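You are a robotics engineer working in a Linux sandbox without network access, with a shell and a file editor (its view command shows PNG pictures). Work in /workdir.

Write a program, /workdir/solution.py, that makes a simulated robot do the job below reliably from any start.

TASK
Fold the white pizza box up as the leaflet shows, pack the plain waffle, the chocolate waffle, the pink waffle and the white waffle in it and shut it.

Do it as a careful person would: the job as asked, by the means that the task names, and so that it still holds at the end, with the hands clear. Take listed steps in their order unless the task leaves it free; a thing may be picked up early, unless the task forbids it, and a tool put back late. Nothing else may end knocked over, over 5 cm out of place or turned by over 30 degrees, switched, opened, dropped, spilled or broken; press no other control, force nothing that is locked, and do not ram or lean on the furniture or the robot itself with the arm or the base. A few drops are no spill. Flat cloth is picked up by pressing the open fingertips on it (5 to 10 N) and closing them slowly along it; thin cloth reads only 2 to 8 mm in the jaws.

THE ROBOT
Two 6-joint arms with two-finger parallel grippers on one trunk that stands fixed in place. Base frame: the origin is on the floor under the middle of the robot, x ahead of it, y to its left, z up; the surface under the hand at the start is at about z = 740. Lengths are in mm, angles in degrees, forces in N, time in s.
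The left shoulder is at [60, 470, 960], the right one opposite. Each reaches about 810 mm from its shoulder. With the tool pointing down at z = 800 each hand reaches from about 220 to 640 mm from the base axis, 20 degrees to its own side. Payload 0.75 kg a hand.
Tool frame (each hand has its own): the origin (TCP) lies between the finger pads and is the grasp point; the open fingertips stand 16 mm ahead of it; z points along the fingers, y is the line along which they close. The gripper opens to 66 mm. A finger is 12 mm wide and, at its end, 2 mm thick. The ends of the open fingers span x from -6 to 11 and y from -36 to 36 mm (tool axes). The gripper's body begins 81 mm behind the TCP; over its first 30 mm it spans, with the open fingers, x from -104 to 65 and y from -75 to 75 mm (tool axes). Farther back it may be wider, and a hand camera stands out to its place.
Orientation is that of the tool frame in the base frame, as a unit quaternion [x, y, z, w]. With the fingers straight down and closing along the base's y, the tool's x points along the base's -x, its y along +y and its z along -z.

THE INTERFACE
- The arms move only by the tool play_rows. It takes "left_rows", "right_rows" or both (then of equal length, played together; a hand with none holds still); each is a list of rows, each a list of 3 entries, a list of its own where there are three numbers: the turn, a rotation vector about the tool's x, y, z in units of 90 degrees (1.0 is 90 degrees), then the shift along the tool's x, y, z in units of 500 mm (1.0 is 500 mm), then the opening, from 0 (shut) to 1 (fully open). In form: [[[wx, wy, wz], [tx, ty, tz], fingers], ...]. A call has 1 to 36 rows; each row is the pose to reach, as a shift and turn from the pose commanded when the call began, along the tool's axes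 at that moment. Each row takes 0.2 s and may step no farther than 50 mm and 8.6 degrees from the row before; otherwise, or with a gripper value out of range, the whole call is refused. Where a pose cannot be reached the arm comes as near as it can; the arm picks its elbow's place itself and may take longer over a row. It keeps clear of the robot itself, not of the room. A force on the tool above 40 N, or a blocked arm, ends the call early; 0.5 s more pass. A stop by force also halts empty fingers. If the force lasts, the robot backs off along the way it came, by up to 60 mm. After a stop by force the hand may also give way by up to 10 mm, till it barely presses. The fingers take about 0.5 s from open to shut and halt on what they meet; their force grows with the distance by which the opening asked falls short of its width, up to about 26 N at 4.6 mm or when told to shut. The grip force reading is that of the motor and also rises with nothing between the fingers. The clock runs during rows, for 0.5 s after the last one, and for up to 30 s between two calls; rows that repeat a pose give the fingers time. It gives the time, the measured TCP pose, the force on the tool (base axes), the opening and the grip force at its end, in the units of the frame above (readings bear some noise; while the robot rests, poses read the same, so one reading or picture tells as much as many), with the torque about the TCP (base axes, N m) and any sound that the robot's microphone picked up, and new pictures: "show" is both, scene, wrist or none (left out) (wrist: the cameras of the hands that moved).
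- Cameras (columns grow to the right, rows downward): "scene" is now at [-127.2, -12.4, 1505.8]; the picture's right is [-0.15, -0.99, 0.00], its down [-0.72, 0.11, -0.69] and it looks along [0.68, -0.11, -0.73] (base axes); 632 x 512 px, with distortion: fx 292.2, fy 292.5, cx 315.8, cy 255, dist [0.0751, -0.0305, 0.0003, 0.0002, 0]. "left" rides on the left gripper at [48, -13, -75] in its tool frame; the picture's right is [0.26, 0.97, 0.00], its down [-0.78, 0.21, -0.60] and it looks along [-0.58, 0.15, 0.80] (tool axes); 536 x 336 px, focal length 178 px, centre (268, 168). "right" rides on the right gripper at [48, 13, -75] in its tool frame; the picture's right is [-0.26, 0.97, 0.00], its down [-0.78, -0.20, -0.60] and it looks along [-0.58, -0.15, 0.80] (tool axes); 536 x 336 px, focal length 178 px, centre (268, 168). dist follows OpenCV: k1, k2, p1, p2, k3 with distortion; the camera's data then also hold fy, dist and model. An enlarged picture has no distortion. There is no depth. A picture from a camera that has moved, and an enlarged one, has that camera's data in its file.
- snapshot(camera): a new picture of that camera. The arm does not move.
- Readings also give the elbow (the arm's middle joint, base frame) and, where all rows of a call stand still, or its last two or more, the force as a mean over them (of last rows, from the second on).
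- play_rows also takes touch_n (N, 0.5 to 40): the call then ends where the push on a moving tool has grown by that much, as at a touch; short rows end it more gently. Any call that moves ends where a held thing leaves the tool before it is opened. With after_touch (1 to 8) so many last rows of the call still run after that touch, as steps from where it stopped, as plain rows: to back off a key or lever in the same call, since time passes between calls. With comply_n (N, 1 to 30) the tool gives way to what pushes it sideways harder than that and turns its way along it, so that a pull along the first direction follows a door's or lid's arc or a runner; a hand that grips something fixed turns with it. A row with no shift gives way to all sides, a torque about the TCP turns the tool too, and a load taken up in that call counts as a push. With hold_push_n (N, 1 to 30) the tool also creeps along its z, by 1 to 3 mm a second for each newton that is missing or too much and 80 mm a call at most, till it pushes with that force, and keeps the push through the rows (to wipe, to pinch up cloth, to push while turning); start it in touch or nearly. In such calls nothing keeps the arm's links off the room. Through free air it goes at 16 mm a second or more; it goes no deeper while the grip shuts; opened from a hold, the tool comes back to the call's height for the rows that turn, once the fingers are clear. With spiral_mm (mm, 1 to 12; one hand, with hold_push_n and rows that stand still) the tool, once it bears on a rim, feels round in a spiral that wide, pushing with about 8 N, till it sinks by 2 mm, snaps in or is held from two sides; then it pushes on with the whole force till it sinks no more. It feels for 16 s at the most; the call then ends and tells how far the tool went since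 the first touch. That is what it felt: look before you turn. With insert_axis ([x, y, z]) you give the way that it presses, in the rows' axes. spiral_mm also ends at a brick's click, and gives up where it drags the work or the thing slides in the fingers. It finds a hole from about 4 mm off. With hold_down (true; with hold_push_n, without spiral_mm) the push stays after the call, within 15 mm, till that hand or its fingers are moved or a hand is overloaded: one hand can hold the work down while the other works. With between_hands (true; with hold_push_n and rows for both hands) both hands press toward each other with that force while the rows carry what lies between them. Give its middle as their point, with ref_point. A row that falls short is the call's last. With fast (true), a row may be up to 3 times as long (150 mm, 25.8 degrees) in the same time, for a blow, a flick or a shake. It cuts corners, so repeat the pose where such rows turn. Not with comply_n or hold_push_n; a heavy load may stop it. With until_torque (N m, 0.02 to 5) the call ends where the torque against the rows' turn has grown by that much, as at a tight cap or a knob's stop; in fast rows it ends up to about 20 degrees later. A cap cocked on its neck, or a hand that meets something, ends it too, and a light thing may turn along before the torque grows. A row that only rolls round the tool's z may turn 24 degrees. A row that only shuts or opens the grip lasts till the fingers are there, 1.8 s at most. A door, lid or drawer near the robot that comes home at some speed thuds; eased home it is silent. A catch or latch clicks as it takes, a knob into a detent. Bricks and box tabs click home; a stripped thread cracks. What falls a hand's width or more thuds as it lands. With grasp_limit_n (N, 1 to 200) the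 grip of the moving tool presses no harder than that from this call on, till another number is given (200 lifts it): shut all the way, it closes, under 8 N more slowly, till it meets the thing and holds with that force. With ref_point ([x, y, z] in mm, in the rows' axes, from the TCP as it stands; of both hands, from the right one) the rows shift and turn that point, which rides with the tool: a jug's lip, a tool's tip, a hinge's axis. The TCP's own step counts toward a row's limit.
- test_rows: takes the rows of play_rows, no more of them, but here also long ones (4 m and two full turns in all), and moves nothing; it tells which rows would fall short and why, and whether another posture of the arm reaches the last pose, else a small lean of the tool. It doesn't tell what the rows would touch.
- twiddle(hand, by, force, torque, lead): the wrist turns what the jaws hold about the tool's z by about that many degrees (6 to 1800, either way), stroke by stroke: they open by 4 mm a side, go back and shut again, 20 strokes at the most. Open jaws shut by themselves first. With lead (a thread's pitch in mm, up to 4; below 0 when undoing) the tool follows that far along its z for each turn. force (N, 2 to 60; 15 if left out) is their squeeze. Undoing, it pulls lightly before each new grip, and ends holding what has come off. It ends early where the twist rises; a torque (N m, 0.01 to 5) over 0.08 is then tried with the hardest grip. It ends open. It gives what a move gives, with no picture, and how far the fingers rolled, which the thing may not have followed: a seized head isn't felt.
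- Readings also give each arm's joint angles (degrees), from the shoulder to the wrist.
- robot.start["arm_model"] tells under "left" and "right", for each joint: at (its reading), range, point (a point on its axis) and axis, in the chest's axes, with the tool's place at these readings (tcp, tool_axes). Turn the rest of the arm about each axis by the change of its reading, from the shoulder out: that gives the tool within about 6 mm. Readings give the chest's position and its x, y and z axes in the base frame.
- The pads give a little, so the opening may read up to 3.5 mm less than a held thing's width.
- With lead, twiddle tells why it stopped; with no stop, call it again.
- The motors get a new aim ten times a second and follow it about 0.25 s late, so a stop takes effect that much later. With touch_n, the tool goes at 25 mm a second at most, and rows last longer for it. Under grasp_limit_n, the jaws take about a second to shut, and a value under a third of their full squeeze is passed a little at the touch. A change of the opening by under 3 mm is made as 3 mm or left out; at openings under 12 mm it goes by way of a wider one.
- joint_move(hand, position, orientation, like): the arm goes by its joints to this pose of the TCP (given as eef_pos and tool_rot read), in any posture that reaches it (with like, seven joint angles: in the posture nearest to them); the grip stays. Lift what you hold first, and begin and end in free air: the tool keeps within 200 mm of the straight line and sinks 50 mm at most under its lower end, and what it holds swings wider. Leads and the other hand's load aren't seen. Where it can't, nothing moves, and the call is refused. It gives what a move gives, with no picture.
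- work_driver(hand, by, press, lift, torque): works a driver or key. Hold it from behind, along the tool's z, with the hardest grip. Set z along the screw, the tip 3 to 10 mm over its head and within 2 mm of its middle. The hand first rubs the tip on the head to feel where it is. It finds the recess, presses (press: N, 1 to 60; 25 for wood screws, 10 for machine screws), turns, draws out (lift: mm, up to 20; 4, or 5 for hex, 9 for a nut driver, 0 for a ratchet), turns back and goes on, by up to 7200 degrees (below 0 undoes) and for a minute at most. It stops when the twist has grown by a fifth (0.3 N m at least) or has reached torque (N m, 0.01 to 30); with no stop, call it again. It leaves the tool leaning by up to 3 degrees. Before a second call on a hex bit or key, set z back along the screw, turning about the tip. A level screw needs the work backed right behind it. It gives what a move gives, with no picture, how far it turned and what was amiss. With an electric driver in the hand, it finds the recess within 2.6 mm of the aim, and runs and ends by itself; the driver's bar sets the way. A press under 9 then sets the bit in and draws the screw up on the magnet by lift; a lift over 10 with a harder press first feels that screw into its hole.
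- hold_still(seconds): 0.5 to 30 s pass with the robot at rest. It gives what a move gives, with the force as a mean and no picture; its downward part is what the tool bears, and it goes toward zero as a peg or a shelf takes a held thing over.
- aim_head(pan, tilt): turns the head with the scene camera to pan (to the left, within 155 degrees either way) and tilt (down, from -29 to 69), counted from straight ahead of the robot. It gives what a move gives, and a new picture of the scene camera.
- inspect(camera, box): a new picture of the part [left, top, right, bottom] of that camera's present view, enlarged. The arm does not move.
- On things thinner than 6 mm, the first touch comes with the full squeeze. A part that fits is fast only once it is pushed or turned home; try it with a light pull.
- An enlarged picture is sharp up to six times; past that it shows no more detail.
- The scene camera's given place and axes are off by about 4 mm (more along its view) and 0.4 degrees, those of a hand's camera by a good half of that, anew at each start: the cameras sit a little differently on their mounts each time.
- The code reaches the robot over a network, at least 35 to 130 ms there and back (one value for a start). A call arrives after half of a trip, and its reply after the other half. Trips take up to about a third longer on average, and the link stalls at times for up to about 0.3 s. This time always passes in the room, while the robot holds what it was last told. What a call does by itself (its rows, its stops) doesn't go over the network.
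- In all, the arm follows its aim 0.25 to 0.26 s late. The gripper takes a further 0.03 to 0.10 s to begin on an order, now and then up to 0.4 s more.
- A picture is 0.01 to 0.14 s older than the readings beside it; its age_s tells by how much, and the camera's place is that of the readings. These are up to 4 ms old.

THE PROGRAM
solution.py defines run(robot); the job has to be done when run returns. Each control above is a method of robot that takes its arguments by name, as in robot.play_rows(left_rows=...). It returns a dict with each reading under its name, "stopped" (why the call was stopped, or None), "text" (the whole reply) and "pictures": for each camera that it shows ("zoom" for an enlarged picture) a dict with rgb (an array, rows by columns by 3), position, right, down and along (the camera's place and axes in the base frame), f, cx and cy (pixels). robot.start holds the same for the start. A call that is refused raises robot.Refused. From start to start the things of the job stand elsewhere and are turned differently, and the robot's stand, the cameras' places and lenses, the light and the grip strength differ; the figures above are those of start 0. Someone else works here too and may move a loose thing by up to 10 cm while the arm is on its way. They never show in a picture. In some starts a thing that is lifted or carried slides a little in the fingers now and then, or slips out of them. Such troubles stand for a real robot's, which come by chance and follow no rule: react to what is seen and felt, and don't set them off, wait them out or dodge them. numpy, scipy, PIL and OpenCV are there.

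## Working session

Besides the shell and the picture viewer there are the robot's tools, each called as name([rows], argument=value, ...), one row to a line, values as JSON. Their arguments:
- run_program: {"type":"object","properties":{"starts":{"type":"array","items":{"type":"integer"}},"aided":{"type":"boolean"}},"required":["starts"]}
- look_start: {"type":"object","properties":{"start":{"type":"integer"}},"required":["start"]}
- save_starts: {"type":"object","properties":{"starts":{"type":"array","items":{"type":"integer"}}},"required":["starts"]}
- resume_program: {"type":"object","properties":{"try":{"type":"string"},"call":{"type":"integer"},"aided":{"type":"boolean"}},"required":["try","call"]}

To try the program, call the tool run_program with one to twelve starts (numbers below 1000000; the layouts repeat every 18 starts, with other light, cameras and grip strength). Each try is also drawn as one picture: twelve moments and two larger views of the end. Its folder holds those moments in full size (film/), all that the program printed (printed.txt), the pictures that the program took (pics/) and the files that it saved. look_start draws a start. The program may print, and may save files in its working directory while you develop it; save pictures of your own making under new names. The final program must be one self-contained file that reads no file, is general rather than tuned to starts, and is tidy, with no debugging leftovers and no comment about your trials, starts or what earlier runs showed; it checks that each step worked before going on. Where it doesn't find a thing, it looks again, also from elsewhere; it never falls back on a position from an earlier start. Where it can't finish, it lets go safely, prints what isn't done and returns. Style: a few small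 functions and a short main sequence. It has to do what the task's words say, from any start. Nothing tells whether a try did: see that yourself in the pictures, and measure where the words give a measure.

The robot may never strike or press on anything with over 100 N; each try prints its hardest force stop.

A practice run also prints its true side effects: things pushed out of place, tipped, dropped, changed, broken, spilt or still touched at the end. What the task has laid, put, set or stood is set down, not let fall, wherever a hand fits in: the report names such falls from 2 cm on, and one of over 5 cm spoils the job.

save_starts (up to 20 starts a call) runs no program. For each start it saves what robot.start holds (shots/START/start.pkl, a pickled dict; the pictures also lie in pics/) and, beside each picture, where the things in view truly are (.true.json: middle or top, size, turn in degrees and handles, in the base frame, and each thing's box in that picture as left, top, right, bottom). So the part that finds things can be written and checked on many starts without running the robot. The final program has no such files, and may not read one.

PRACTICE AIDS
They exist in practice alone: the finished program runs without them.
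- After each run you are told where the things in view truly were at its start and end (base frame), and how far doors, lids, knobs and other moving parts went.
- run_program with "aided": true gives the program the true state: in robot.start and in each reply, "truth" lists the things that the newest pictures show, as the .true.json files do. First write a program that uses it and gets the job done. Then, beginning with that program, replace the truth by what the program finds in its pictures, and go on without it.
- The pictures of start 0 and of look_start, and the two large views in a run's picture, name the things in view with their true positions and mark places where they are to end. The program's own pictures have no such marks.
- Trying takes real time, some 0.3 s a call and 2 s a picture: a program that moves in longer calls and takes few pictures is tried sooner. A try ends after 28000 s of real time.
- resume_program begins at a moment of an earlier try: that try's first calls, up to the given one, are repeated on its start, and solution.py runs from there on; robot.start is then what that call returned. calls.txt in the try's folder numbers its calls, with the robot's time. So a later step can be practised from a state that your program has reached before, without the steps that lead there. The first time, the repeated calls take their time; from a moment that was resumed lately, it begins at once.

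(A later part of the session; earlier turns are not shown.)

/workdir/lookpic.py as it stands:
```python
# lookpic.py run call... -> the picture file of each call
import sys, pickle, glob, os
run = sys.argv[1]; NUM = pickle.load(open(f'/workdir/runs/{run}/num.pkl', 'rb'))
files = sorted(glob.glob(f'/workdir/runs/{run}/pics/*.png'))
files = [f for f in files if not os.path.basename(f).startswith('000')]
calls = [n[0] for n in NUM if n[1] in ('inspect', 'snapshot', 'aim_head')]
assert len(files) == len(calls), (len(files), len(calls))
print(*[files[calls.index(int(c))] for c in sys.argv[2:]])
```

```bash
cd /workdir && cat src/09_*.py src/10_*.py
```

```text
# ---------------------------------------------------------------- folding a panel

# A panel's length; where along its crease it may be pinched, and where pushed; the angles that it is carried through
# and the fingertip's distance from the crease at each; how stiff it is; how long it is held; the least it must keep.
Fold = namedtuple("Fold", "length grips places angles radii strength dwell enough")
FOLDS = {
    "side": Fold(50.5, (0, 30, -30, 55, -55), (45, -45), (5, 9, 48, 90, 150), (53, 45.5, 44.5, 43, 38), 1, 10, 77),
    "ear": Fold(None, (), (0,), (-56, -38, 90, 155), (49, 49, 45, 44), 0.4, 0.5, 75),
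    "liner": Fold(48, (0,), (), (), (), None, None, None),
    "wing": Fold(42, (0, 15, -15), (0, 20, -20), (5, 9, 48, 90, 170), (44.5, 37, 36, 35, 32), 1, 2, 86),
    "flap": Fold(41, (0, 15, -15), (0, 20, -20), (5, 9, 48, 90, 122), (43.5, 36, 35, 34, 31), 1, 2, 56),
}
FLOOR_SPOTS = [(0, 30, 0), (0, -30, 0), (0, 62, 0), (0, -62, 0), (40, 50, 0), (-40, 50, 0), (40, -50, 0), (-40, -50, 0)]
LID_SPOTS = [(0, 200, 0), (0, 170, 0), (30, 200, 0), (-30, 200, 0)]
PINCHES = [(-2.4, 10.5), (-2.8, 8.5), (-2.1, 13)]    # the hand's tilt, with its outer finger just clear of the table; its grip


def fold_of(name):
    return FOLDS[name.split()[-1]]


def pinching(box, name, along, lean, finger, tilt, inset, width, clear=0):
    """The pose of a hand whose inner fingertip stands just inside a panel's crease."""
    crease, out, _ = box.crease(name, along)
    R = turn(np.cross(out, UP), tilt) @ turn(out, lean) @ attitude(-UP, finger * out)
    return crease - inset * out + (CARD / 2 + clear + droop(R)) * UP - R @ fingertip(-finger, width), R


def plan_pinch(rig, box, name):
    fold, card, wide = fold_of(name), box.rims(), min(fold_of(name).length + 17, OPEN)

    def cost(arm, along, lean, finger):
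        poses = [(*pinching(box, name, along, lean, finger, tilt, 5, wide), wide) for tilt in (-3, 15, 30, 38, 46)]
        return abs(lean) + 3 * fold.grips.index(along) + awkwardness(arm, poses, card, room=25)
    return cheapest((cost(*choice), *choice) for choice in product(rig.arms, fold.grips, range(-30, 31, 5), (-1, 1)))


def pinch_up(rig, box, name, level, squeeze):
    """One fingertip pins the card just inside a flat panel's crease, the other meets the panel's edge and takes it up."""
    arm, *stance = feasible(plan_pinch(rig, box, name))
    length = fold_of(name).length
    wide = min(length + 17, OPEN)
    inset = wide - length - 5.5
    hand = lambda tilt, width, clear=0: pinching(box, name, *stance, tilt, inset, width, clear)
    come_down(rig, arm, *hand(level, wide), wide)
    press(rig, arm, 24)
    rig.move(arm, hand(level, length + inset - 3))
    rig.grip(arm, 0, squeeze)
    if arm.width < length - 2:
        raise Trouble("the finger has missed the edge")
    with suppress(Slip):
        rig.move(arm, *[(*hand(tilt, arm.width - tilt / 10), 0, arm.aim[3] * np.interp(tilt, (25, 46), (1, 0.6)))
                        for tilt in np.linspace(level, 46, 11)[1:]], pace=45)
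    p, R = arm.pose()
    rig.move(arm, (p, R, arm.width + 1, FREE), (p + 4 * UP,), (p + 10 * UP, R, wide), hand(0, wide, 14), pace=12, grasp_limit_n=200)
    rise(rig, arm)


def lift(rig, box, name, least=15):
    """Breaks a flat panel's crease, so that a finger gets under it."""
    def act(tried):
        to_station(rig, box, name)
        ajar = box.folds[name] > 5 and tried % 4 < 3
        pinch_up(rig, box.on_lid(), name, *((-1, 8.5) if ajar else PINCHES[tried % 3]))
    achieve(rig, box, f"get the {name} off the table", lambda: box.folds[name] > least, act,
            [{name: angle} for angle in range(0, 44, 4)], 10)


def plan_sweep(rig, box, name):
    """The cost of sweeping a panel round, the arm for it with its steps, and the other hand's pose."""
    fold, box = fold_of(name), box.on_lid()
    spots = box.point(LID_SPOTS, "lid") if PANELS[name][0] == "lid" else box.point(FLOOR_SPOTS)
    first = max(fold.angles[0], box.folds[name] - 34)
    course = np.linspace(first, fold.angles[-1], int((fold.angles[-1] - first) / 8) + 2)
    reach = np.interp(course, fold.angles, fold.radii)
    climb = np.interp(course, (-5, 60), (-7, 8)) * ("ear" in name)    # rubbing upward keeps an ear's corner off the floor

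    def option(arm, along):
        crease, out, up = box.crease(name, along)
        spokes = [c * out + s * up for c, s in zip(*polar(course))]
        fronts = [c * up - s * out for c, s in zip(*polar(course))]
        points = [crease + r * spoke - 3.5 * front + z * UP for r, spoke, front, z in zip(reach, spokes, fronts, climb)]
        level = lambda v: unit(v * (1, 1, 0) + 1e-3 * out)
        behind = [[10 * level(-front), level(spoke) * np.interp(angle, (30, 90), (25, 0)) * ("ear" in name)]
                  for angle, spoke, front in zip(course, spokes, fronts)]
        cost, poses = approach(arm, box, points, behind)
        if cost > 200:
            return (cost,)
        more, pinning = pin(rig.other(arm), box, spots, bulk_along(arm, poses))
        pushes = [front * fold.strength * (1.3 * max(angle, 0) + 29) / r for front, angle, r in zip(fronts, course, reach)]
        return cost + more + 3 * fold.places.index(along), arm, [(*pose, 0, push) for pose, push in zip(poses, pushes)], pinning
    return cheapest(option(*choice) for choice in product(rig.arms, fold.places))


def sweep(rig, box, name):
    """One hand pins the box, the other comes from behind a panel and carries it well past its place."""
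    arm, path, pinning = feasible(plan_sweep(rig, box, name))
    other = rig.other(arm)
    come_down(rig, other, *pinning, 0)
    press(rig, other, 20)
    come_down(rig, arm, *path[0][:2], 0)
    carry(rig, {arm: path})
    rig.call("hold_still", seconds=fold_of(name).dwell)
    rig.move(arm, *[(p, R, 0, FREE) for p, R, *_ in path[-2:len(path) // 3:-2]], pace=12)
    rise(rig, arm)
    rise(rig, other)


def fold_in(rig, box, name):
    def act(tried):
        if tried and "ear" not in name:
            with suppress(Trouble):
                lift(rig, box, name, min(15 + 3 * tried, 21))
        to_station(rig, box, name)
        sweep(rig, box, name)
    achieve(rig, box, f"fold the {name}", lambda: box.folds[name] > fold_of(name).enough, act,
            [{name: angle} for angle in range(-32 * ("ear" in name), 120, 4)])


# ---------------------------------------------------------------- the front wall

# steps; front, ledge, liner; the fingertip's place on the liner; lean of the hand; opening; outer finger's gap; push
ROLL = course_of([(0, -9, 2, 20, 52, 40, 0, 0, 0), (2, -7, 2, 20, 42, 40, 0, 0, 0), (6, 10, 5, 26, 40, 40, 0, 0, 0.7),
                  (12, 40, 10, 38, 37, 35, 0, 0, 1.5), (17, 65, 13, 46, 33, 30, 0, 30, 2.5),
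                  (22, 80, 17, 58, 31, 25, 66, 16, 3.5), (27, 86, 22, 75, 30, 18, 66, 5, 4.5), (33, 88, 40, 90, 31, 6, 66, 1, 6),
                  (39, 90, 60, 88, 52, 0, 66, 1, 0), (42, 90, 60, 88, 52, 0, 66, 1, 0), (48, 90, 60, 118, 42, 0, 66, 0, 0)])
LOCKED = {"front": 90, "ledge": 80, "liner": 100}
LOOSE = [{"front": front, "ledge": 0.4 * (curl - 20), "liner": 0.6 * curl + 8}
         for front in range(0, 70, 3) for curl in range(20, 106, 5)]


def roll_over(rig, box):
    """One finger carries the liner up and over, the other comes down outside the front wall; gives the arm, pinching."""
    bent = vec(*(box.folds[name] for name in LOCKED))
    course = ROLL.copy()
    if bent[0] > 80:    # standing from an earlier go
        course = course[-10:]
        course[:3, 6] = 12, 8, 4
    elif bent[0] > 15:    # sprung back
        course = course[np.searchsorted(ROLL[:, 0], min(bent[0], 60) - 16):]
        course[:, 1:3] = np.maximum(course[:, 1:3], bent[1:])
        if bent[1:].sum() > 75:    # curled so far that the open hand has to come from above
            course[:, 5:7] = np.column_stack([[OPEN] * len(course), np.maximum(course[:, 6], 1.3 * (86 - course[:, 0]))])

    def steps(aside, finger):
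        for front, ledge, liner, reach, lean, widest, gap, push in course:
            stage = Box(box.pose, front=front, ledge=ledge, liner=liner)
            tip, inward = stage.point((0, -135.5 - reach, -1), "liner"), box.way(Y)
            R = turn(inward, aside) @ turn(box.way(X), lean) @ attitude(-UP, finger * inward)
            width = np.clip(((tip - box.point((0, -80.5, 0))) @ inward + gap) / polar(lean)[0], 0, widest)
            tip[2] = max(tip[2], TABLE + CARD + droop(R))
            yield tip - R @ fingertip(finger, width), R, width, push * stage.way(UP, "liner")
    arm, *stance = easiest(product(rig.arms, range(-30, 31, 10), (-1, 1)),
                           lambda arm, *c: abs(c[0]) + awkwardness(arm, list(steps(*c))[::3]))
    path, other = list(steps(*stance)), rig.other(arm)
    pinning, = feasible(pin(other, box, box.point([(0, 20, 0), (0, 40, 0), (0, 60, 0)]), bulk_along(arm, path)))
    come_down(rig, other, *pinning, 0)
    press(rig, other, 20)
    come_down(rig, arm, *path[0][:3])
    carry(rig, {arm: path[:-6]}, 8)
    rig.move(arm, *path[-6:], (None, None, 0), (), pace=12, grasp_limit_n=200)
    for _ in range(3):
        if arm.width > 12:    # the tabs drag on the floor
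            rig.move(arm, (arm.aim[0] + 3 * UP, None, arm.width + 3), (None, None, 0), (), ())
    if not 5 < arm.width < 12:
        raise Trouble("the front wall has not rolled over")
    rise(rig, other)
    return arm


def click_tabs(rig, box, arm):
    """The other hand presses on the ridge of the pinched wall, and the pinch is eased until the tabs find their slots."""
    other, inward = rig.other(arm), box.way(Y)
    spots = box.point([(85, -76, 56.5), (-85, -76, 56.5)])
    (p, R), = feasible(pin(other, box.folded(**LOCKED), spots, bulk_along(arm, [arm.aim])))
    rig.jump(other, other.above(*other.aim[:2], 30, 80), other.aim[1])
    come_down(rig, other, p + 10 * UP, R, 0, 40)
    for offset in (0, 3, -3, 1, 5, -1):
        ridge = p + inward * ((arm.tip() - spots[0]) @ inward + offset)
        rig.move(other, (ridge + 10 * UP,), (ridge + 6 * UP,), (), pace=3)
        ridge += inward * (other.lag() @ inward)
        rig.move(other, (ridge + 6 * UP,), (ridge + 2 * UP,), pace=2)
        for force in (8, 16, 24):
            rig.move(other, (ridge - force / 10 * UP, None, None, -force * UP), (), pace=2)
        for width in (11, 0, 12, 0):
            if not rig.clicks:
                rig.grip(arm, width)
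        rig.move(other, (ridge, None, None, FREE), (ridge + 10 * UP,), pace=3)
        if rig.clicks:
            break
    rise(rig, other)


def lock_front(rig, box):
    def act(_):
        to_station(rig, box, "liner")
        with suppress(Trouble):    # sides that lean out hold the ears up in the liner's way
            achieve(rig, box, "square the sides", lambda: min(box.folds["left side"], box.folds["right side"]) > 82,
                    lambda _: tow(rig, box, vec(*box.pose, 0)), tries=2)
        rig.clicks = 0
        arm = roll_over(rig, box)
        if not rig.clicks:
            click_tabs(rig, box, arm)
        rig.move(arm, (None, None, 30) if rig.clicks else (arm.aim[0] - 10 * box.way(Y), None, OPEN), (), (), (), ())
        rise(rig, arm)
    lift(rig, box, "liner")
    achieve(rig, box, "lock the front wall", lambda: rig.clicks > 0 and box.folds["front"] > 80, act, [LOCKED] + LOOSE, 5)


# ---------------------------------------------------------------- raising and shutting the lid

# steps; back wall, lid; the fingertip's distance from the lid's crease
RAISE = course_of([(0, 14, 8, 118), (2, 25, 14, 118), (6, 42, 24, 118), (9, 60, 24, 90), (13, 88, 20, 70)])
LOWER = course_of([(0, 14, 0, 118), (3, 32, 0, 118), (6, 44, 24, 118), (9, 58, 26, 85), (12, 72, 28, 60), (15, 89, 35, 62),
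                   (20, 90, 65, 62)])
# steps; lid, flap; the lean of the hand; its opening
TUCK = course_of([(0, 64, 45, 35, 38), (3, 66, 76, 35, 38), (9, 69, 108, 35, 38), (12, 73, 114, 35, 37), (18, 79, 110, 35, 36),
                  (21, 80, 70, 22, 44), (24, 85, 42, 14, 49), (27, 92, 22, 10, 52)])
AJAR = [{"back": back, "lid": lid} for back in range(0, 91, 6) for lid in range(0, 96, 8) if lid < back + 16]


def hands_at(rig, box):
    """The arm on the side of the front wall, and the arm behind the lid."""
    return rig.arms if box.way(Y)[1] < 0 else rig.arms[::-1]


def from_behind(arm, box, course):
    """The poses in which shut fingertips push the back wall and the lid through a course."""
    def poses(aside, roll):
        for back, lid, reach in course:
            c, s = polar(max(back + lid, 60))
            point = Box(box.pose, back=back, lid=lid).point((0, 277.2, -1.5), "lid") - (147.9 - reach) * box.way(vec(0, c, s))
            yield tip_at(point, turn(box.way(Y), aside) @ leaning(box.pose[2] - 90, 46, roll))
    return list(poses(*easiest(product(range(-30, 31, 10), (-90, 90)),
                               lambda *c: abs(c[0]) / 2 + awkwardness(arm, list(poses(*c))[::2]))))


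def swing_up(rig, box):
    """One hand tips the tray by its front wall, so that the other gets under the lid and swings it up."""
    holder, arm = hands_at(rig, box)
    grip = lambda aside, finger: (box.point((0, -76, 40)), turn(box.way(Y), aside) @ attitude(-UP, finger * box.way(Y)))
    p, R = grip(*easiest(product(range(-30, 31, 10), (-1, 1)), lambda *c: abs(c[0]) + awkwardness(holder, [grip(*c)])))
    path = from_behind(arm, box, RAISE)
    come_down(rig, holder, p, R, 40)
    rig.grip(holder, 0)
    if not 5 < holder.width < 12:
        raise Trouble("the front wall is not between the fingers")
    come_down(rig, arm, path[0][0] + 80 * box.way(Y), path[0][1], 0)
    edge, tilt = box.point((0, -80.5, 0)), turn(box.way(X), 17)
    rig.move(holder, (edge + tilt @ (p - edge) + 2 * UP, tilt @ R), (), pace=3)
    rig.move(arm, path[0], (), pace=12)
    rig.move(holder, (p, R, None, -4 * UP), (), pace=3)
    rig.move(arm, *path, pace=14)
    rig.move(arm, *path[:5:-1], (path[3][0] + 80 * box.way(Y),), pace=20)
    rise(rig, arm)
    rig.move(holder, (None, None, None, FREE))
    rig.grip(holder, 30)
    rise(rig, holder)


def raise_lid(rig, box):
    achieve(rig, box, "raise the back wall", lambda: box.folds["back"] > 22, lambda _: swing_up(rig, box), AJAR)


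def tuck_lid(rig, box):
    """One hand lowers the lid and then backs the box, while the other tucks the flap in behind the front wall."""
    front, rear = hands_at(rig, box)

    def tucking(aside, finger):
        for lid, flap, lean, width in TUCK:
            stage = Box(box.pose, back=88, lid=lid, flap=flap)
            R = turn(box.way(Y), aside) @ turn(box.way(X), lean) @ attitude(-UP, -finger * box.way(Y))
            push = stage.way(UP, "flap") * 0.13 * max(flap - 60, 0) * (lean == 35)
            yield stage.point((0, 302.2, -0.5), "flap") - R @ fingertip(finger, width), R, width, push
    stance = easiest(product(range(-30, 31, 10), (-1, 1)), lambda *c: abs(c[0]) + awkwardness(front, list(tucking(*c))[::3]))
    tuck = list(tucking(*stance))
    lower = from_behind(rear, box, LOWER[int(np.clip((box.folds["back"] - 18) / 6, 0, 2)):])
    come_down(rig, front, *tip_at(box.point((0, -76.5, 54.5)), tuck[0][1]), 0)
    press(rig, front, 5)
    come_down(rig, rear, lower[0][0] + 50 * box.way(Y), lower[0][1], 0, 80)
    rig.move(rear, lower[0], pace=14)
    carry(rig, {rear: [(*pose, 0, FREE) for pose in lower]}, 4)
    rig.move(front, (None, None, None, FREE), (front.aim[0] + box.way(vec(0, -40, 25)),),
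             (tuck[0][0] + box.way(vec(0, -30, 15)), None, tuck[0][2]), tuck[0], pace=15)
    carry(rig, {front: tuck[:4]})
    stop, R = tip_at(box.point((0, 83, 38)), lower[-1][1])
    rig.move(rear, (tip_at(box.point((0, 45, 95)), R)[0], None, None, FREE), (stop + box.way(vec(0, 20, 35)),),
             (stop + 14 * box.way(Y),), (stop,), (), pace=10)
    carry(rig, {front: tuck[3:], rear: [(stop, R, 0, -box.way(Y) * (push @ box.way(Y))) for *_, push in tuck[3:]]})
    rig.move(rear, (stop + 25 * box.way(Y), None, None, FREE))
    rise(rig, rear)
    rise(rig, front)


def shut(rig, box):
    achieve(rig, box, "shut the lid", lambda: box.folds["back"] > 80 and box.folds["back"] + box.folds["lid"] > 175,
            lambda _: tuck_lid(rig, box), AJAR + [{"back": 88, "lid": 92, "flap": 88}])
```

```bash
cd /workdir && cat src/11_*.py src/12_*.py dev/wrap.py dev/x3.py
```

```text
# ---------------------------------------------------------------- finding and packing the waffles

WAFFLE = vec(76, 52, 21)
BOARD = TABLE + 10
KINDS = ("plain", "chocolate", "pink", "white")
BERTHS = [(44, 38), (-44, 38), (44, -26), (-44, -26)]


def grid_pattern(yaw, cell):
    """A waffle's top from above: its ribs count for it and its pockets against it."""
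    span = np.arange(-46, 46 + cell / 2, cell)
    u, v, _ = np.moveaxis(np.stack(np.broadcast_arrays(span[:, None], span, 0), -1) @ turn(UP, yaw), -1, 0)
    top = (np.abs(u) < 37) & (np.abs(v) < 25)
    pattern = -np.clip(3 * np.minimum(np.cos(2 * np.pi * u / 14.3), np.cos(2 * np.pi * v / 15.8)) + 0.8, -1, 1)
    return ((pattern - pattern[top].mean()) * top).astype(np.float32)


def kind_of(colour):
    red, green, blue = colour
    if red < 0.4:
        return "chocolate"
    return "plain" if blue < 0.6 * green else "pink" if green < 0.8 * red else "white"


def waffles_in(view, middle, reach, z, cell=2.0, yaws=np.arange(0, 180, 4)):
    """The waffles whose tops lie at height z within reach of a point: (match, pose, colour), the best first."""
    xs, ys = (np.arange(c - r - 46, c + r + 46 + cell / 2, cell) for c, r in zip(middle, reach))
    rgb = view.from_above(xs, ys, z).astype(np.float32)
    light = np.log(rgb.sum(2) + 20)
    light -= cv2.GaussianBlur(light, (0, 0), 7 / cell)
    light /= np.sqrt(cv2.GaussianBlur(light ** 2, (0, 0), 7 / cell) + 0.08 ** 2)
    patterns = [grid_pattern(yaw, cell) for yaw in yaws]
    scores = np.array([cv2.matchTemplate(light, each / np.abs(each).sum(), cv2.TM_CCORR) for each in patterns])
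    best, half, found = scores.max(0), len(patterns[0]) // 2, []
    while len(found) < len(KINDS) and best.max() > 0.25:
        row, column = np.unravel_index(best.argmax(), best.shape)
        k = scores[:, row, column].argmax()
        ribs = rgb[row:row + 2 * half + 1, column:column + 2 * half + 1][patterns[k] > 0.3]
        found.append((best.max(), vec(xs[row + half], ys[column + half], yaws[k]), np.median(ribs, 0)))
        cv2.circle(best, (int(column), int(row)), int(45 / cell), 0, -1)
    return found


def find_waffles(rig):
    """The poses of the waffles, in the order of the task."""
    park(rig)
    for viewpoint in [None] + VIEWPOINTS[::-1]:
        if viewpoint:
            rig.face(*viewpoint)
        view = rig.zoom([(x, y, BOARD) for x in (220, 820) for y in (-430, 30)], 0)
        found = [each for each in waffles_in(view, (520, -200), (300, 230), BOARD + 17) if each[0] > 0.55]
        if len(found) == len(KINDS):
            break
    return [pose for _, pose, _ in sorted(found, key=lambda each: KINDS.index(kind_of(each[2] / rig.white)))]


def sight_waffle(rig, arm, pose, tops, least):
    """The waffle's pose and the height of its top as the hand's camera sees them, or None if it is not there."""
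    view = rig.glance(arm)
    seen = [(*found[:2], z) for z in tops for found in waffles_in(view, pose[:2], (7, 7), z, 1.0, pose[2] + np.arange(-8, 9))[:1]]
    match, pose, z = max(seen, key=lambda each: each[0], default=(0, None, None))
    return (pose, z) if match > least else None


def over_waffle(pose, top, hand):
    """The pose in which a hand, turned so against the waffle, has its fingertips halfway down the waffle's sides."""
    R = turn(UP, pose[2]) @ hand
    return vec(*pose[:2], top - 11) - R @ fingertip(), R


def plan_packing(arm, box, pose, berth):
    """How the hand is to be turned against the waffle, and the pose and the top that the waffle is to get."""
    card, goal = box.rims(), box.point((*berth, CARD + WAFFLE[2] + 1.5))

    def cost(hand, flip):
        pick, put = over_waffle(pose, BOARD + WAFFLE[2], hand), over_waffle(vec(*goal[:2], box.pose[2] + flip), goal[2], hand)
        outward = max(0, -put[1][:, 2] @ box.way(Y) * np.sign(berth[1]))
        return (awkwardness(arm, [pick, (pick[0] + 35 * UP, pick[1])]) + awkwardness(arm, [put], card) + 200 * abs(hand[1, 2])
                + 50 * abs(hand[0, 2]) + 300 * outward + 10 * (pick[1][1, 0] > 0))
    hands = [turn(X, tilt) @ turn(Y, lean) @ attitude(-UP, finger * Y)
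             for tilt, lean, finger in product(range(-16, 17, 4), range(-20, 21, 10), (-1, 1))]
    hand, flip = easiest(product(hands, (0, 180)), cost)
    return hand, vec(*goal[:2], box.pose[2] + flip), goal[2]


def pack_one(rig, box, pose, berth):
    """Carries a waffle to a berth in the box, with a grip too light to dent it."""
    arm = rig.right
    hand, goal, top = plan_packing(arm, box, pose, berth)
    p, R = over_waffle(pose, BOARD + WAFFLE[2], hand)
    rig.jump(arm, arm.above(p, R, 90, 0), R)
    rig.move(arm, (None, None, OPEN), (p + 35 * UP,), (), (), pace=10)
    seen = sight_waffle(rig, arm, pose, (BOARD + WAFFLE[2], TABLE + WAFFLE[2]), 0.7)
    if seen is None:
        raise Trouble("the waffle is not where it was seen")
    p, R = over_waffle(*seen, hand)
    rig.move(arm, (p + 22 * UP, R), (p + 3 * UP,), pace=6)
    rig.move(arm, (p,), (), pace=2)
    rig.grip(arm, 0, 3.5)
    rig.call("hold_still", seconds=1)
    if not 42 < arm.width < 58:
        raise Trouble("the waffle is not between the fingers")
    put, level = over_waffle(goal, top, hand)
    rig.move(arm, (p + 6 * UP,), (arm.above(p, R, put[2] + 62 - p[2], 0),), (put + 62 * UP, level), (), pace=15)
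    seen = sight_waffle(rig, arm, goal, [top + 62], 0.45)
    if seen is not None:
        put[:2] -= (seen[0] - goal)[:2]
    rig.move(arm, (put + 62 * UP,), (put + 4 * UP,), pace=8)
    rig.move(arm, (put,), (), pace=2)
    rig.grip(arm, 58)
    rig.move(arm, (put + 15 * UP,), pace=5)
    rise(rig, arm)


def pack(rig, box):
    waffles = []

    def where(pose):
        return (box.frame()[0].T @ vec(*(pose - box.pose)[:2], 0))[:2]

    def outside():
        return [pose for pose in waffles if (np.abs(where(pose)) > (85, 60)).any()]

    def packed():
        waffles[:] = find_waffles(rig)
        return len(waffles) == len(KINDS) and not outside()

    def next_one(_):
        berth = max(BERTHS, key=lambda berth: min([60] + [np.linalg.norm(where(pose) - berth) + 10 for pose in waffles]))
        for pose in outside()[:1]:
            pack_one(rig, box, pose, berth)
    achieve(rig, box, "pack all the waffles", packed, next_one, tries=10)


# ---------------------------------------------------------------- the job

def fold_tray(rig, box):
    """The sides, the four ears and the front wall."""
    hands = sorted(("left", "right"), key=lambda hand: plan_pinch(rig, box, f"{hand} side")[0]
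                   + plan_sweep(rig, box, f"{hand} side")[0])
    for hand in hands:
        lift(rig, box, f"{hand} side")
        fold_in(rig, box, f"{hand} side")
    for hand, end in product(hands[::-1], ("front", "back")):
        fold_in(rig, box, f"{hand} {end} ear")
    lock_front(rig, box)


def fold_lid(rig, box):
    """The back wall with the lid, then the wings and the flap, whose creases are broken while the lid still lies flat."""
    far, near = ("right wing", "left wing") if lid_is_left(box) else ("left wing", "right wing")
    for name in near, far, "flap":
        lift(rig, box, name)
    raise_lid(rig, box)
    for name in near, far, "flap":
        fold_in(rig, box, name)


def turn_to_waffles(rig, box):
    """Stands the box beside the waffles with its lid away from them."""
    if not lid_is_left(box):
        for goal in vec(*box.pose, 0), vec(345, 110, 270, 0), vec(345, 70, 0, 0):
            bring(rig, box, goal)
    bring(rig, box, vec(PACKING[0], max(PACKING[1], rig.clear + 95), 0, 0))


def run(robot):
    rig, undone = Rig(robot), ["folding the tray", "folding the lid", "packing the waffles", "shutting the box"]
    try:
        box = set_up(rig)
        rig.clear = max([pose[1] + 68 for pose in find_waffles(rig) if pose[0] < 570], default=-np.inf)
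        fold_tray(rig, box)
        undone.pop(0)
        fold_lid(rig, box)
        undone.pop(0)
        turn_to_waffles(rig, box)
        pack(rig, box)
        undone.pop(0)
        shut(rig, box)
    except Trouble as trouble:
        let_go(rig)
        print(f"Stopped: {trouble}. Not done: {', '.join(undone)}.")


# ======== DEBUG WRAPPER
import pickle, sys, traceback, time
np.set_printoptions(precision=1, suppress=True, linewidth=220)
TR = open('trace.txt', 'w'); D = dict(calls=0, t=0, depth=0, stage=0, reply={}, skip=None, known={}); NUM = []
def say(*a, out=False):
    print(*a, file=TR, flush=True)
    if out: print(*a)
NAMES = {'front wall': 'front', 'wall top': 'ledge', 'inner wall': 'liner', 'back wall': 'back', 'right lid wing': 'right wing', 'left lid wing': 'left wing', 'lid flap': 'flap'}
def short(k): return ''.join(w[0] for w in k.split()) if ' ' in k else k
def folded(folds, least=1.5): return ' '.join(f"{short(k)}={v:.0f}" for k, v in folds.items() if abs(v) > least)
def true_state(r):
    T = {t['name'].replace('white pizza box', '').strip(): t for t in r.get('truth', []) if 'pizza' in t['name']}
    return T.get(''), {NAMES.get(k, k): t['now'] for k, t in T.items() if 'now' in t}
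_call = Rig.call
def _logged(self, control, **a):
    f = sys._getframe(1); who = []
    while f and len(who) < 2:
        if f.f_code.co_name not in ('play', 'move', 'jump', 'grip', 'zoom', 'glance', '<lambda>', 'w', 'face', '_logged'): who.append(f.f_code.co_name)
        f = f.f_back
    try: r = _call(self, control, **a)
    except Trouble as e:
        say('   REFUSED', control, who, e); raise
    D['calls'] += 1; D['reply'] = r; D['t'] = r.get('t', D['t']); D['who'] = who
    NUM.append((D['calls'], control, who, {m.name: (m.q, m.error.copy(), m.aim, m.told) for m in self.arms}, {k: v for k, v in r.items() if k not in ('pictures', 'text', 'truth')}))
    b, now = true_state(r) if r.get('pictures') else (None, {})
    changed = ' '.join(f'{short(k)}={v:.0f}' for k, v in now.items() if abs(D['known'].get(k, 0) - v) > 1.5); D['known'].update(now)
    moved = [m for m in self.arms if m.name + '_rows' in a or a.get('hand') == m.name]
    say(f"      #{D['calls']} {D['t']:.0f}s {control[:5]} {'<'.join(who)}", *[f"{m.name[0].upper()} tip{m.tip()} F{m.force.round()} w{m.width}" for m in moved], 'TRUE ' + changed if changed else '')
    if r.get('stopped'): say(f"   STOP #{D['calls']} {who}", r['stopped'][:110])
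    for line in r.get('text', '').split('\n'):
        if 'heard' in line or 'out of reach' in line: say(f"   TEXT #{D['calls']} {who}", line[:200])
    return r
Rig.call = _logged
_feasible = feasible
def feasible(o):
    say('    cost', sys._getframe(1).f_code.co_name, sys._getframe(2).f_code.co_name, round(min(o[0], 999)), [c.name if isinstance(c, Arm) else c if np.isscalar(c) else '.' for c in o[1:]])
    return _feasible(o)
_sighting = sighting
def sighting(rig, box, guesses, shift, yaw):
    seen, share = _sighting(rig, box, guesses, shift, yaw); b, now = true_state(D['reply'])
    off = folded({k: seen.folds[k] - v for k, v in now.items() if k in seen.folds}, 4)
    if b: off = f"{vec(*(seen.pose[:2] - b['centre'][:2]), wrap(seen.pose[2] - b['yaw']))} {off}"
    say(f"  LOOK #{D['calls']} {'wide ' if shift > 50 else ''}{share:.2f} {seen.pose} {folded(seen.folds)} | off {off}")
    return seen, share
_let_go = let_go
def let_go(rig):
    e = sys.exc_info()[1]
    if e: say('  TROUBLE', type(e).__name__, str(e)[:120], '@', '>'.join(f.name for f in traceback.extract_tb(e.__traceback__)[1:] if f.name not in ('<lambda>', 'w'))[:90])
    _let_go(rig)
def mark(r): return (round(float(r.get('t', 0)), 2), [round(float(v), 2) for v in r['pictures']['zoom']['position']] if 'zoom' in r.get('pictures', {}) else None)
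def save(rig, box):
    pickle.dump(dict(pose=box.pose, folds=box.folds, rig={k: getattr(rig, k) for k in ('head_error', 'white', 'clicks', 'ceiling')}, mark=mark(D['reply']),
                     scene={k: v for k, v in rig.scene.__dict__.items() if k not in ('rgb', 'light', 'paleness')},
                     arms=[(a.error, a.told, a.aim, a.mount, a.q, a.width) for a in rig.arms], calls=D['calls'], waffles=D.get('waffles')), open(f"st{D['calls']}.pkl", 'wb'))
_achieve = achieve
def achieve(rig, box, goal, done, act, guesses=(), tries=4):
    n = [0]
    def w(tried):
        n[0] += 1; save(rig, box)
        say(f"STAGE {D['depth']}_{tried} call {D['calls']} t={D['t']:.0f} {goal}")
        if STOP_AT and STOP_AT in goal: raise SystemExit
        act(tried)
    D['depth'] += 1
    try: _achieve(rig, box, goal, done, w, guesses, tries)
    finally:
        D['depth'] -= 1
        if n[0] > 1: D.setdefault('retries', []).append(f"{' '.join(goal.replace('the ', '').split()[:4])} x{n[0]}")
_find = find_waffles
def find_waffles(rig):
    if D['skip']: D['skip'] = None; return D['waffles']
    found = _find(rig); D.setdefault('waffles', found); say('  WAFFLES', found); return found
_sight = sight_waffle
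def sight_waffle(rig, arm, pose, tops, least):
    seen = _sight(rig, arm, pose, tops, least); say('    sight', seen and (seen[0] - pose, seen[1])); return seen
_set_up, _run = set_up, run
def set_up(rig):
    S = D['skip']
    if not S: return _set_up(rig)
    rig.__dict__.update(S['rig']); rig.scene.__dict__.update(S['scene']); D['calls'] = S['calls']; D['waffles'] = S['waffles']
    for a, s in zip(rig.arms, S['arms']): a.error, a.told, a.aim, a.mount, a.q, a.width = s
    return Box(S['pose'], **S['folds'] | {k: 90 for k in PANELS if 'ear' in k and rig.clicks})
def run(robot):
    stand = robot
    if 'scene' not in robot.start['pictures']:
        import glob
        D['reply'] = robot.start
        D['skip'] = next(S for S in (pickle.load(open(f, 'rb')) for f in sorted(glob.glob('/workdir/runs/*/st[0-9]*.pkl'))[::-1] if '_' not in f.split('/')[-1]) if S.get('mark') == mark(robot.start))
        class Stand:
            start = pickle.load(open('/workdir/shots/16/start.pkl', 'rb'))
            def __getattr__(self, k): return getattr(robot, k)
        stand = Stand()
    try: _run(stand)
    except SystemExit: pass
    finally:
        pickle.dump(NUM, open('num.pkl', 'wb')); say(f"END t={D['t']:.0f} calls={D['calls']} retries={D.get('retries')}", out=True)

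VAR = dict(A=(-2.4, 10.5, 0, 4), B=(-2.4, 13, 6, 4), C=(-2.4, 17, 10, 4), D=(-2.4, 21, 13, 4), E=(-3.3, 17, 10, 4), F=(-2.4, 13, 6, 12), G=(-2.4, 17, 0, 4), H=(-1.6, 17, 10, 4))
def truth_now(rig, box):
    rig.zoom(box.rims()); return true_state(D['reply'])
def trial(rig, box, name, level, squeeze, shove, n):
    arm, *stance = _feasible(plan_pinch(rig, box, name)); length = fold_of(name).length
    wide = min(length + 17, OPEN); inset = wide - length - 5.5; out = box.crease(name)[1]
    hand = lambda tilt, width, clear=0: pinching(box, name, *stance, tilt, inset, width, clear)
    come_down(rig, arm, *hand(level, wide), wide, 30); press(rig, arm, 24)
    rig.move(arm, (*hand(level, length + inset - 3), length + inset - 3, arm.aim[3] - shove * out))
    rig.grip(arm, 0, squeeze); w0 = arm.width; g = D['reply'][arm.name + '_finger_force']
    with suppress(Slip): rig.move(arm, *[(*hand(t, w0 - t / 10), 0) for t in np.linspace(level, 9, n + 1)[1:]], pace=45)
    w1 = arm.width; f = np.linalg.norm(arm.force); _, now = truth_now(rig, box)
    if name not in now: rig.glance(arm); _, now = true_state(D['reply'])
    p, R = arm.pose()
    rig.move(arm, (p, R, arm.width + 1, FREE), (p + 4 * UP,), (p + 10 * UP, R, wide), hand(0, wide, 14), pace=12, grasp_limit_n=200)
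    if now.get(name, 9) > 1.5:
        rig.move(arm, (*hand(-1, 40, 14), 40), hand(-1, 40, 3), (*hand(-1, 40, 0), 40, -9 * UP), (), (*hand(0, 40, 14), 40, FREE), pace=6)
    rig.move(arm, (arm.above(*arm.aim[:2], 60, 0),))
    return arm, f"{now.get(name, -9):.0f}/{w0 - w1:.0f}", f"w{w0:.1f} g{g} F{f:.0f}"
def run(robot):
    rig = Rig(robot); box = _set_up(rig); b0, _ = truth_now(rig, box); off = box.pose - vec(*b0['centre'][:2], b0['yaw']); res = {}
    last = None
    for v, a in VAR.items():
        for name in ('right wing', 'left wing', 'flap', 'liner'):
            c = plan_pinch(rig, box, name)
            if c[0] > 90: continue
            if last is not None and last is not c[1]: park(rig)
            try: last, r, more = trial(rig, box, name, *a)
            except Trouble as e: let_go(rig); r, more = 'T', str(e)[:40]
            before = box.pose; b, now = truth_now(rig, box)
            if b is None: park(rig); b, now = truth_now(rig, box)
            box.pose = vec(*b['centre'][:2], b['yaw']) + off
            res.setdefault(name, []).append(f"{v}:{r}/m{(box.pose - before)[:2] @ box.crease(name)[1][:2]:.0f}" + (f"(r{now[name]:.0f})" if now.get(name, 0) > 2 else '')); say('TRIAL', name, v, r, more)
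    for k, r in res.items(): print(short(k), *r)
```

```bash
cd /workdir && for s in 2 6 9 15; do echo "== $s"; cat runs/058_start$s/printed.txt | head -8; done; cat pin_an.py; cat tr.sh; cat q.py; cat t1.py; grep -h "STOP" runs/057_*/trace.txt | sed 's/#[0-9]*//' | sort | uniq -c
```

```text
== 2
rw A:13/1/m0
lw A:15/0/m-2 B:13/1/m-2 C:12/0/m-4 D:10/0/m-9 E:11/0/m-11 F:14/1/m-3 G:14/1/m-1 H:12/1/m-3
flap A:14/1/m-2 B:14/1/m0 C:14/1/m-3 D:13/0/m-7 E:15/1/m-2 F:1/33/m11 G:T/m-1 H:1/31/m9
liner A:6/0/m1 B:6/0/m0 C:6/0/m-4 D:10/0/m-28 E:10/0/m-19 F:6/0/m0 G:6/0/m0 H:6/0/m-0
== 6
rw A:13/0/m0 B:T/m-1 C:14/0/m-1 D:T/m8
lw A:14/1/m-1 B:13/0/m0 C:10/1/m-6 D:9/0/m-17 E:11/0/m-8
flap A:14/1/m2 B:T/m-3 C:15/1/m-2 D:1/38/m6 E:-9/0/m467
liner A:6/0/m0 B:6/0/m0 C:6/1/m-4 D:10/0/m-35
== 9
rw A:15/1/m0 B:14/1/m0 C:14/1/m-1 D:13/1/m-6 E:14/1/m-3 F:14/1/m0 G:14/1/m-0 H:14/1/m-4
flap A:0/9/m3 B:T/m-1 C:14/1/m-3 D:13/1/m-5 E:-0/0/m-49 F:14/1/m-1 G:14/1/m0 H:13/1/m-1
liner A:6/0/m1 B:6/1/m-0 C:10/2/m-13 D:8/0/m-36 E:0/26/m-40 F:6/1/m-3 G:9/0/m-1 H:6/0/m-1
== 15
lw A:0/14/m6 B:15/1/m0 C:15/1/m-6 D:15/0/m-7 E:15/1/m-6 F:16/1/m0 G:16/4/m0 H:16/1/m-3
flap A:14/1/m0 B:13/1/m-2 C:12/1/m-8 D:9/1/m-15 E:11/1/m-8 F:13/1/m-1 G:14/1/m1 H:13/0/m-4
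liner D:0/33/m-22 H:6/1/m-4
# python3 pin_an.py [-a] run... : one line a pinch (without -a: only those from flat that failed)
import re,sys
from q import *
ALL='-a' in sys.argv; only=[a[2:] for a in sys.argv if a.startswith('--')]
def pinches(run):
    lines=open(f'runs/{run}/trace.txt').read().split('\n'); L={k:(who,{n:(a.pose(),a.q,a.width) for n,a in A.items()},r,b) for k,c,who,A,r,b in calls(run)}
    cur=None; name=None; folds={}; pose=None
    for l in lines:
        m=re.match(r'STAGE .* get the (.*) off',l)
        if m: name=m.group(1)
        m=re.match(r"    cost pinch_up \S+ (\d+) \['(\w+)', (.*)\]",l)
        if m: key=''.join(w[0] for w in name.split()) if ' ' in name else name; cur=dict(run=run,name=name,key=key,hand=m.group(2),stance=m.group(3).replace(' ',''),finger=int(m.group(3).split(',')[-1]),pose=pose,before=folds.get(key,0),steps=[],note='')
        m=re.match(r'      #(\d+) \d+s play_ (press<pinch_up|pinch_up<act)',l)
        if m and cur:
            who,A,r,b=L[int(m.group(1))]; (p,R),q,w=A[cur['hand']]; c,out,up=Box(cur['pose']).crease(cur['name'])
            tips=[p+R@fingertip(s*cur['finger'],w)-droop(R)*UP for s in (-1,1)]
            cur['steps'].append(dict(call=int(m.group(1)),who=who[0],tilt=np.degrees(np.arcsin(cur['finger']*R[2,1])),w=w,inner=(tips[0]-c)@out,iz=tips[0][2]-TABLE,outer=(tips[1]-c)@out-fold_of(cur['name']).length,oz=tips[1][2]-TABLE,
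                 F=r[cur['hand']+'_ft_force'][2],H=np.dot(r[cur['hand']+'_ft_force'],out),T=np.dot(r[cur['hand']+'_ft_torque'],np.cross(out,UP)),q=q))
        if cur and 'TROUBLE' in l: cur['note']=l.split('Trouble')[-1][:22]
        m=re.match(r'  LOOK #\d+ \S+ \[(.*?)\] (.*)\|',l)
        if m:
            pose=vec(*map(float,m.group(1).split())); folds={a:float(b) for a,b in (x.split('=') for x in m.group(2).split())}
            if cur: cur['after']=folds.get(cur['key'],0); cur['moved']=(vec(*(pose-cur['pose'])[:2],0)@Box(cur['pose']).crease(cur['name'])[1]); yield cur; cur=None
def line(c):
    s=c['steps']; n=sum(x['who']=='press' for x in s); f=lambda x:f"t{x['tilt']:.1f} w{x['w']:.1f} i({x['inner']:.1f},{x['iz']:.1f}) o({x['outer']:.1f},{x['oz']:.1f}) F{x['F']:.0f} T{x['T']:.2f}"
    if len(s)<n+2 or not n: return f"{c['run'][9:]} {c['key']} {c['note']}"
    return f"{c['run'][9:]} {c['key']} {c['hand'][0]}{c['stance']} {c['before']:.0f}>{c['after']:.0f} mv{c['moved']:.0f} | {f(s[n-1])} | w{s[n+1]['w']:.1f} i{s[n+1]['inner']:.1f} o{s[n+1]['outer']:.1f} T{s[n+1]['T']:.2f} | "+(f"t{s[n+2]['tilt']:.0f} w{s[n+2]['w']:.0f} i{s[n+2]['inner']:.0f}" if len(s)>n+2 else '')+c['note']
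if __name__=='__main__':
    for run in sys.argv[1:]:
        if run[0]=='-': continue
        for c in pinches(run):
            if (ALL or c['after']<5) and (not only or c['key'] in only): print(line(c))
#!/bin/bash
grep -v "^      #" /workdir/runs/$1/trace.txt | cut -c1-${2:-190}
import pickle,glob,sys,numpy as np
exec(''.join(open(f).read() for f in sorted(glob.glob('/workdir/src/*.py'))))
np.set_printoptions(precision=1,suppress=True,linewidth=200)
start=pickle.load(open('/workdir/shots/16/start.pkl','rb'))
def states(run):
    return sorted((pickle.load(open(f,'rb')) for f in glob.glob(f'/workdir/runs/{run}/st*.pkl')),key=lambda s:s['calls'])
def calls(run):
    S=states(run); A={n:Arm(n,start) for n in ('left','right')}
    for k,c,who,arms,r in pickle.load(open(f'/workdir/runs/{run}/num.pkl','rb')):
        for n,a in A.items(): a.q,a.error,a.aim,a.told=arms[n]; a.width=r.get(n+'_gripper_width',a.width)
        s=[s for s in S if s['calls']<k]
        yield k,c,who,A,r,(Box(s[-1]['pose'],**s[-1]['folds']) if s else None)
def local(b,p): return turn(UP,b.pose[2]).T@(p-vec(*b.pose[:2],TABLE))
import subprocess,sys
sys.argv=['x']; exec(open('looks.py').read())
def view_of(run,k):
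    d=f'/workdir/runs/{run}/'; S=max((pickle.load(open(f,'rb')) for f in glob.glob(d+'st*.pkl')),key=lambda s:s['calls']*(s['calls']<k))
    f=subprocess.check_output(['python3','lookpic.py',run,str(k)],text=True).strip()
    return View(picture(f)).nudged((S['rig']['head_error']@S['scene']['axes'].T).ravel()),Box(S['pose'],**S['folds'])
def test(run,k,g,name=None):
    v,b=view_of(run,k); t=time.process_time(); s,sh=sighting(Fake(v),b,g,16,6); print(run,k,round(sh,2),s.pose,folded(s.folds),f'{time.process_time()-t:.1f}s')
    if name: overlay(v,s,name)
      1    STOP  ['carry', 'roll_over'] stopped in row 2 (right hand): the held thing left the tool; the commanded pose is now the measured one
      1    STOP  ['click_tabs', 'act'] stopped in row 2 (right hand): the force on the tool passed its limit at 40 N (the readings are from after the
```

```bash
cd /workdir && python3 pin_an.py 057_start6 057_start9 057_start15 057_start2 057_start16 057_start0 2>&1 | cut -c1-220 | head -120
```

```text
6 ls l-55,0,1 0>0 mv-7 | t-2.3 w65.3 i(-10.6,2.4) o(4.2,-0.2) F28 T-1.04 | w59.8 i-10.7 o-1.5 T-0.33 | t43 w0 i-4
6 rw r0,0,1 0>0 mv3 | t-2.5 w59.2 i(-10.6,1.5) o(6.6,-1.1) F27 T-0.73 | w52.4 i-9.7 o0.6 T-0.74 | t45 w12 i0
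6 rw r0,0,1 0>0 mv3 | t-3.0 w59.8 i(-11.0,1.6) o(6.7,-1.4) F23 T-0.85 | w52.4 i-10.0 o0.4 T-0.52 | t45 w0 i4
6 rw r0,0,1 0>0 mv6 | t-2.3 w59.2 i(-10.8,1.3) o(6.3,-1.1) F28 T-1.03 | w52.4 i-9.4 o0.9 T-0.82 | t45 w0 i6
6 rw r0,0,1 0>0 mv-4 | t-2.5 w59.2 i(-10.1,1.3) o(7.1,-1.4) F29 T-0.88 | w52.0 i-9.2 o0.8 T-0.79 | t45 w19 i-4
6 rw r0,0,1 0>0 mv-4 | t-2.8 w59.5 i(-9.9,1.6) o(7.5,-1.3) F25 T-0.91 | w52.0 i-9.5 o0.4 T-0.79 | t45 w20 i-3
6 rw r0,0,1 0>0 mv5 | t-2.2 w59.8 i(-11.2,1.5) o(6.6,-0.7) F25 T-0.96 | w52.4 i-10.0 o0.4 T-0.74 | t45 w0 i6
6 rw r0,0,1 0>0 mv5 | t-2.5 w59.5 i(-10.8,1.6) o(6.6,-1.0) F25 T-0.84 | w52.7 i-10.0 o0.7 T-0.75 | t45 w1 i4
6 rw r0,0,1 0>0 mv2 | t-2.8 w59.8 i(-10.3,1.2) o(7.4,-1.7) F24 T-0.65 | w51.7 i-9.1 o0.5 T-0.75 | t45 w15 i-1
6 rw r0,0,1 0>0 mv1 | t-2.3 w59.5 i(-10.2,1.7) o(7.3,-0.7) F24 T-0.65 | w51.7 i-9.1 o0.6 T-0.76 | t45 w10 i2
6 rw r0,0,1 0>0 mv-5 | t-2.5 w59.5 i(-10.8,1.6) o(6.7,-1.0) F25 T-0.71 | w52.4 i-9.9 o0.4 T-0.66 | t45 w19 i-3
9 ls l-55,0,1 0>0 mv-8 | t-2.3 w64.9 i(-8.8,3.3) o(5.6,0.7) F26 T-0.75 | w57.8 i-8.8 o-1.5 T-0.42 | t44 w16 i-9
9 ls l-30,0,1 0>4 mv-4 | t-2.4 w65.9 i(-10.0,3.1) o(5.3,0.3) F27 T0.74 | w59.3 i-9.8 o-1.1 T-0.32 | t44 w28 i-10
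9 rw r0,0,1 0>0 mv2 | t-2.6 w59.3 i(-11.5,3.7) o(5.8,0.9) F26 T-0.78 | w53.2 i-10.8 o0.3 T-0.82 | t45 w5 i2
9 rw r0,0,1 0>0 mv3 | t-3.0 w59.1 i(-11.5,3.8) o(5.5,0.6) F28 T0.50 | w53.4 i-10.6 o0.7 T-0.75 | t45 w5 i3
9 rw r0,0,1 0>0 mv5 | t-2.4 w59.5 i(-12.4,3.6) o(5.1,1.1) F27 T-0.78 | w53.5 i-11.5 o-0.1 T-0.81 | t45 w2 i4
9 rw r0,0,1 0>0 mv-5 | t-2.5 w58.9 i(-10.8,3.4) o(6.0,0.9) F28 T-0.81 | w52.4 i-10.3 o0.0 T-0.66 | t45 w20 i-3
9 rw r0,0,1 0>0 mv1 | t-3.0 w59.2 i(-12.0,3.7) o(5.1,0.6) F24 T0.17 | w53.4 i-10.6 o0.7 T-0.82 | t45 w21 i-4
9 rw r0,0,1 0>0 mv3 | t-2.5 w59.5 i(-12.5,3.7) o(5.0,1.1) F25 T-0.71 | w53.8 i-11.7 o0.1 T-0.83 | t45 w14 i1
9 rw r0,0,1 0>0 mv1 | t-2.7 w59.3 i(-10.9,3.4) o(6.3,0.6) F26 T-0.80 | w53.1 i-10.4 o0.7 T-0.60 | t45 w19 i-3
9 rw r0,0,1 0>0 mv6 | t-3.2 w58.4 i(-12.7,3.7) o(3.7,0.4) F28 T0.78 | w55.1 i-11.6 o1.4 T-0.94 | t45 w22 i-3
9 rw r0,0,1 0>0 mv3 | t-2.3 w59.0 i(-11.6,3.5) o(5.3,1.1) F26 T-0.78 | w53.5 i-11.1 o0.4 T-0.77 | t45 w12 i1
9 rw r0,0,1 0>0 mv2 | t-2.6 w59.1 i(-12.1,3.7) o(4.9,1.0) F26 T-0.81 | w53.4 i-11.4 o-0.0 T-0.76 | t45 w20 i-3
15 lw l0,0,-1 0>0 mv4 | t-2.5 w59.6 i(-11.8,2.3) o(5.7,-0.3) F26 T-0.81 | w52.9 i-10.8 o0.0 T-0.73 | t46 w11 i3
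15 lw l0,0,-1 0>0 mv6 | t-2.9 w59.5 i(-11.4,2.5) o(6.1,-0.5) F28 T-0.64 | w53.1 i-10.7 o0.3 T-0.75 | t45 w20 i-2
15 lw l0,0,-1 0>0 mv6 | t-2.2 w59.1 i(-10.1,2.4) o(7.0,0.1) F27 T-0.84 | w51.2 i-9.3 o-0.1 T-0.68 | t46 w3 i5
15 lw l0,0,-1 0>0 mv8 | t-2.7 w60.1 i(-12.1,2.2) o(5.9,-0.5) F22 T-0.92 | w53.5 i-10.9 o0.5 T-0.65 | t46 w6 i5
15 lw l0,0,-1 0>0 mv6 | t-3.0 w59.5 i(-11.2,2.6) o(6.2,-0.5) F26 T-0.43 | w52.6 i-10.9 o-0.4 T-0.69 | t46 w16 i-1
15 lw l0,0,-1 0>0 mv5 | t-2.3 w59.6 i(-11.0,2.4) o(6.6,0.0) F28 T-0.82 | w52.4 i-9.9 o0.4 T-0.86 | t45 w5 i5
15 lw l0,0,-1 0>0 mv4 | t-2.4 w60.1 i(-11.8,2.5) o(6.2,-0.1) F26 T-0.74 | w52.9 i-10.9 o-0.1 T-0.68 | t45 w14 i2
15 lw l0,0,-1 0>0 mv5 | t-2.9 w59.4 i(-11.3,2.4) o(6.0,-0.6) F25 T-0.38 | w52.6 i-10.4 o0.1 T-0.83 | t45 w21 i-2
15 lw l0,0,-1 0>0 mv7 | t-2.2 w58.9 i(-11.0,2.3) o(5.9,0.1) F27 T-0.77 | w52.1 i-10.3 o-0.3 T-0.66 | t46 w0 i6
15 lw l0,0,-1 0>0 mv7 | t-2.7 w60.1 i(-10.9,2.3) o(7.1,-0.5) F22 T-0.73 | w52.4 i-10.7 o-0.4 T-0.83 | t46 w14 i1
2 flap r15,0,-1 4>3 mv4 | t-2.6 w58.4 i(-11.5,2.3) o(5.8,-0.4) F24 T-0.73 | w52.4 i-10.2 o1.2 T-0.78 | t46 w20 i-1
2 flap r0,0,-1 8>2 mv-1 | t-1.0 w58.8 i(-11.2,2.4) o(6.6,1.4) F25 T-0.66 | w52.1 i-10.2 o0.9 T-0.81 | t45 w16 i-1
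2 flap r0,0,-1 2>3 mv5 | t-2.9 w58.0 i(-11.4,2.2) o(5.5,-0.7) F28 T0.50 | w51.9 i-10.0 o0.9 T-0.88 | t45 w20 i-1
16 rs l0,0,-1 0>4 mv-5 | t-2.6 w66.0 i(-9.6,3.6) o(5.9,0.6) F28 T-0.90 | w59.2 i-9.2 o-0.5 T-0.73 | t45 w29 i-3
```

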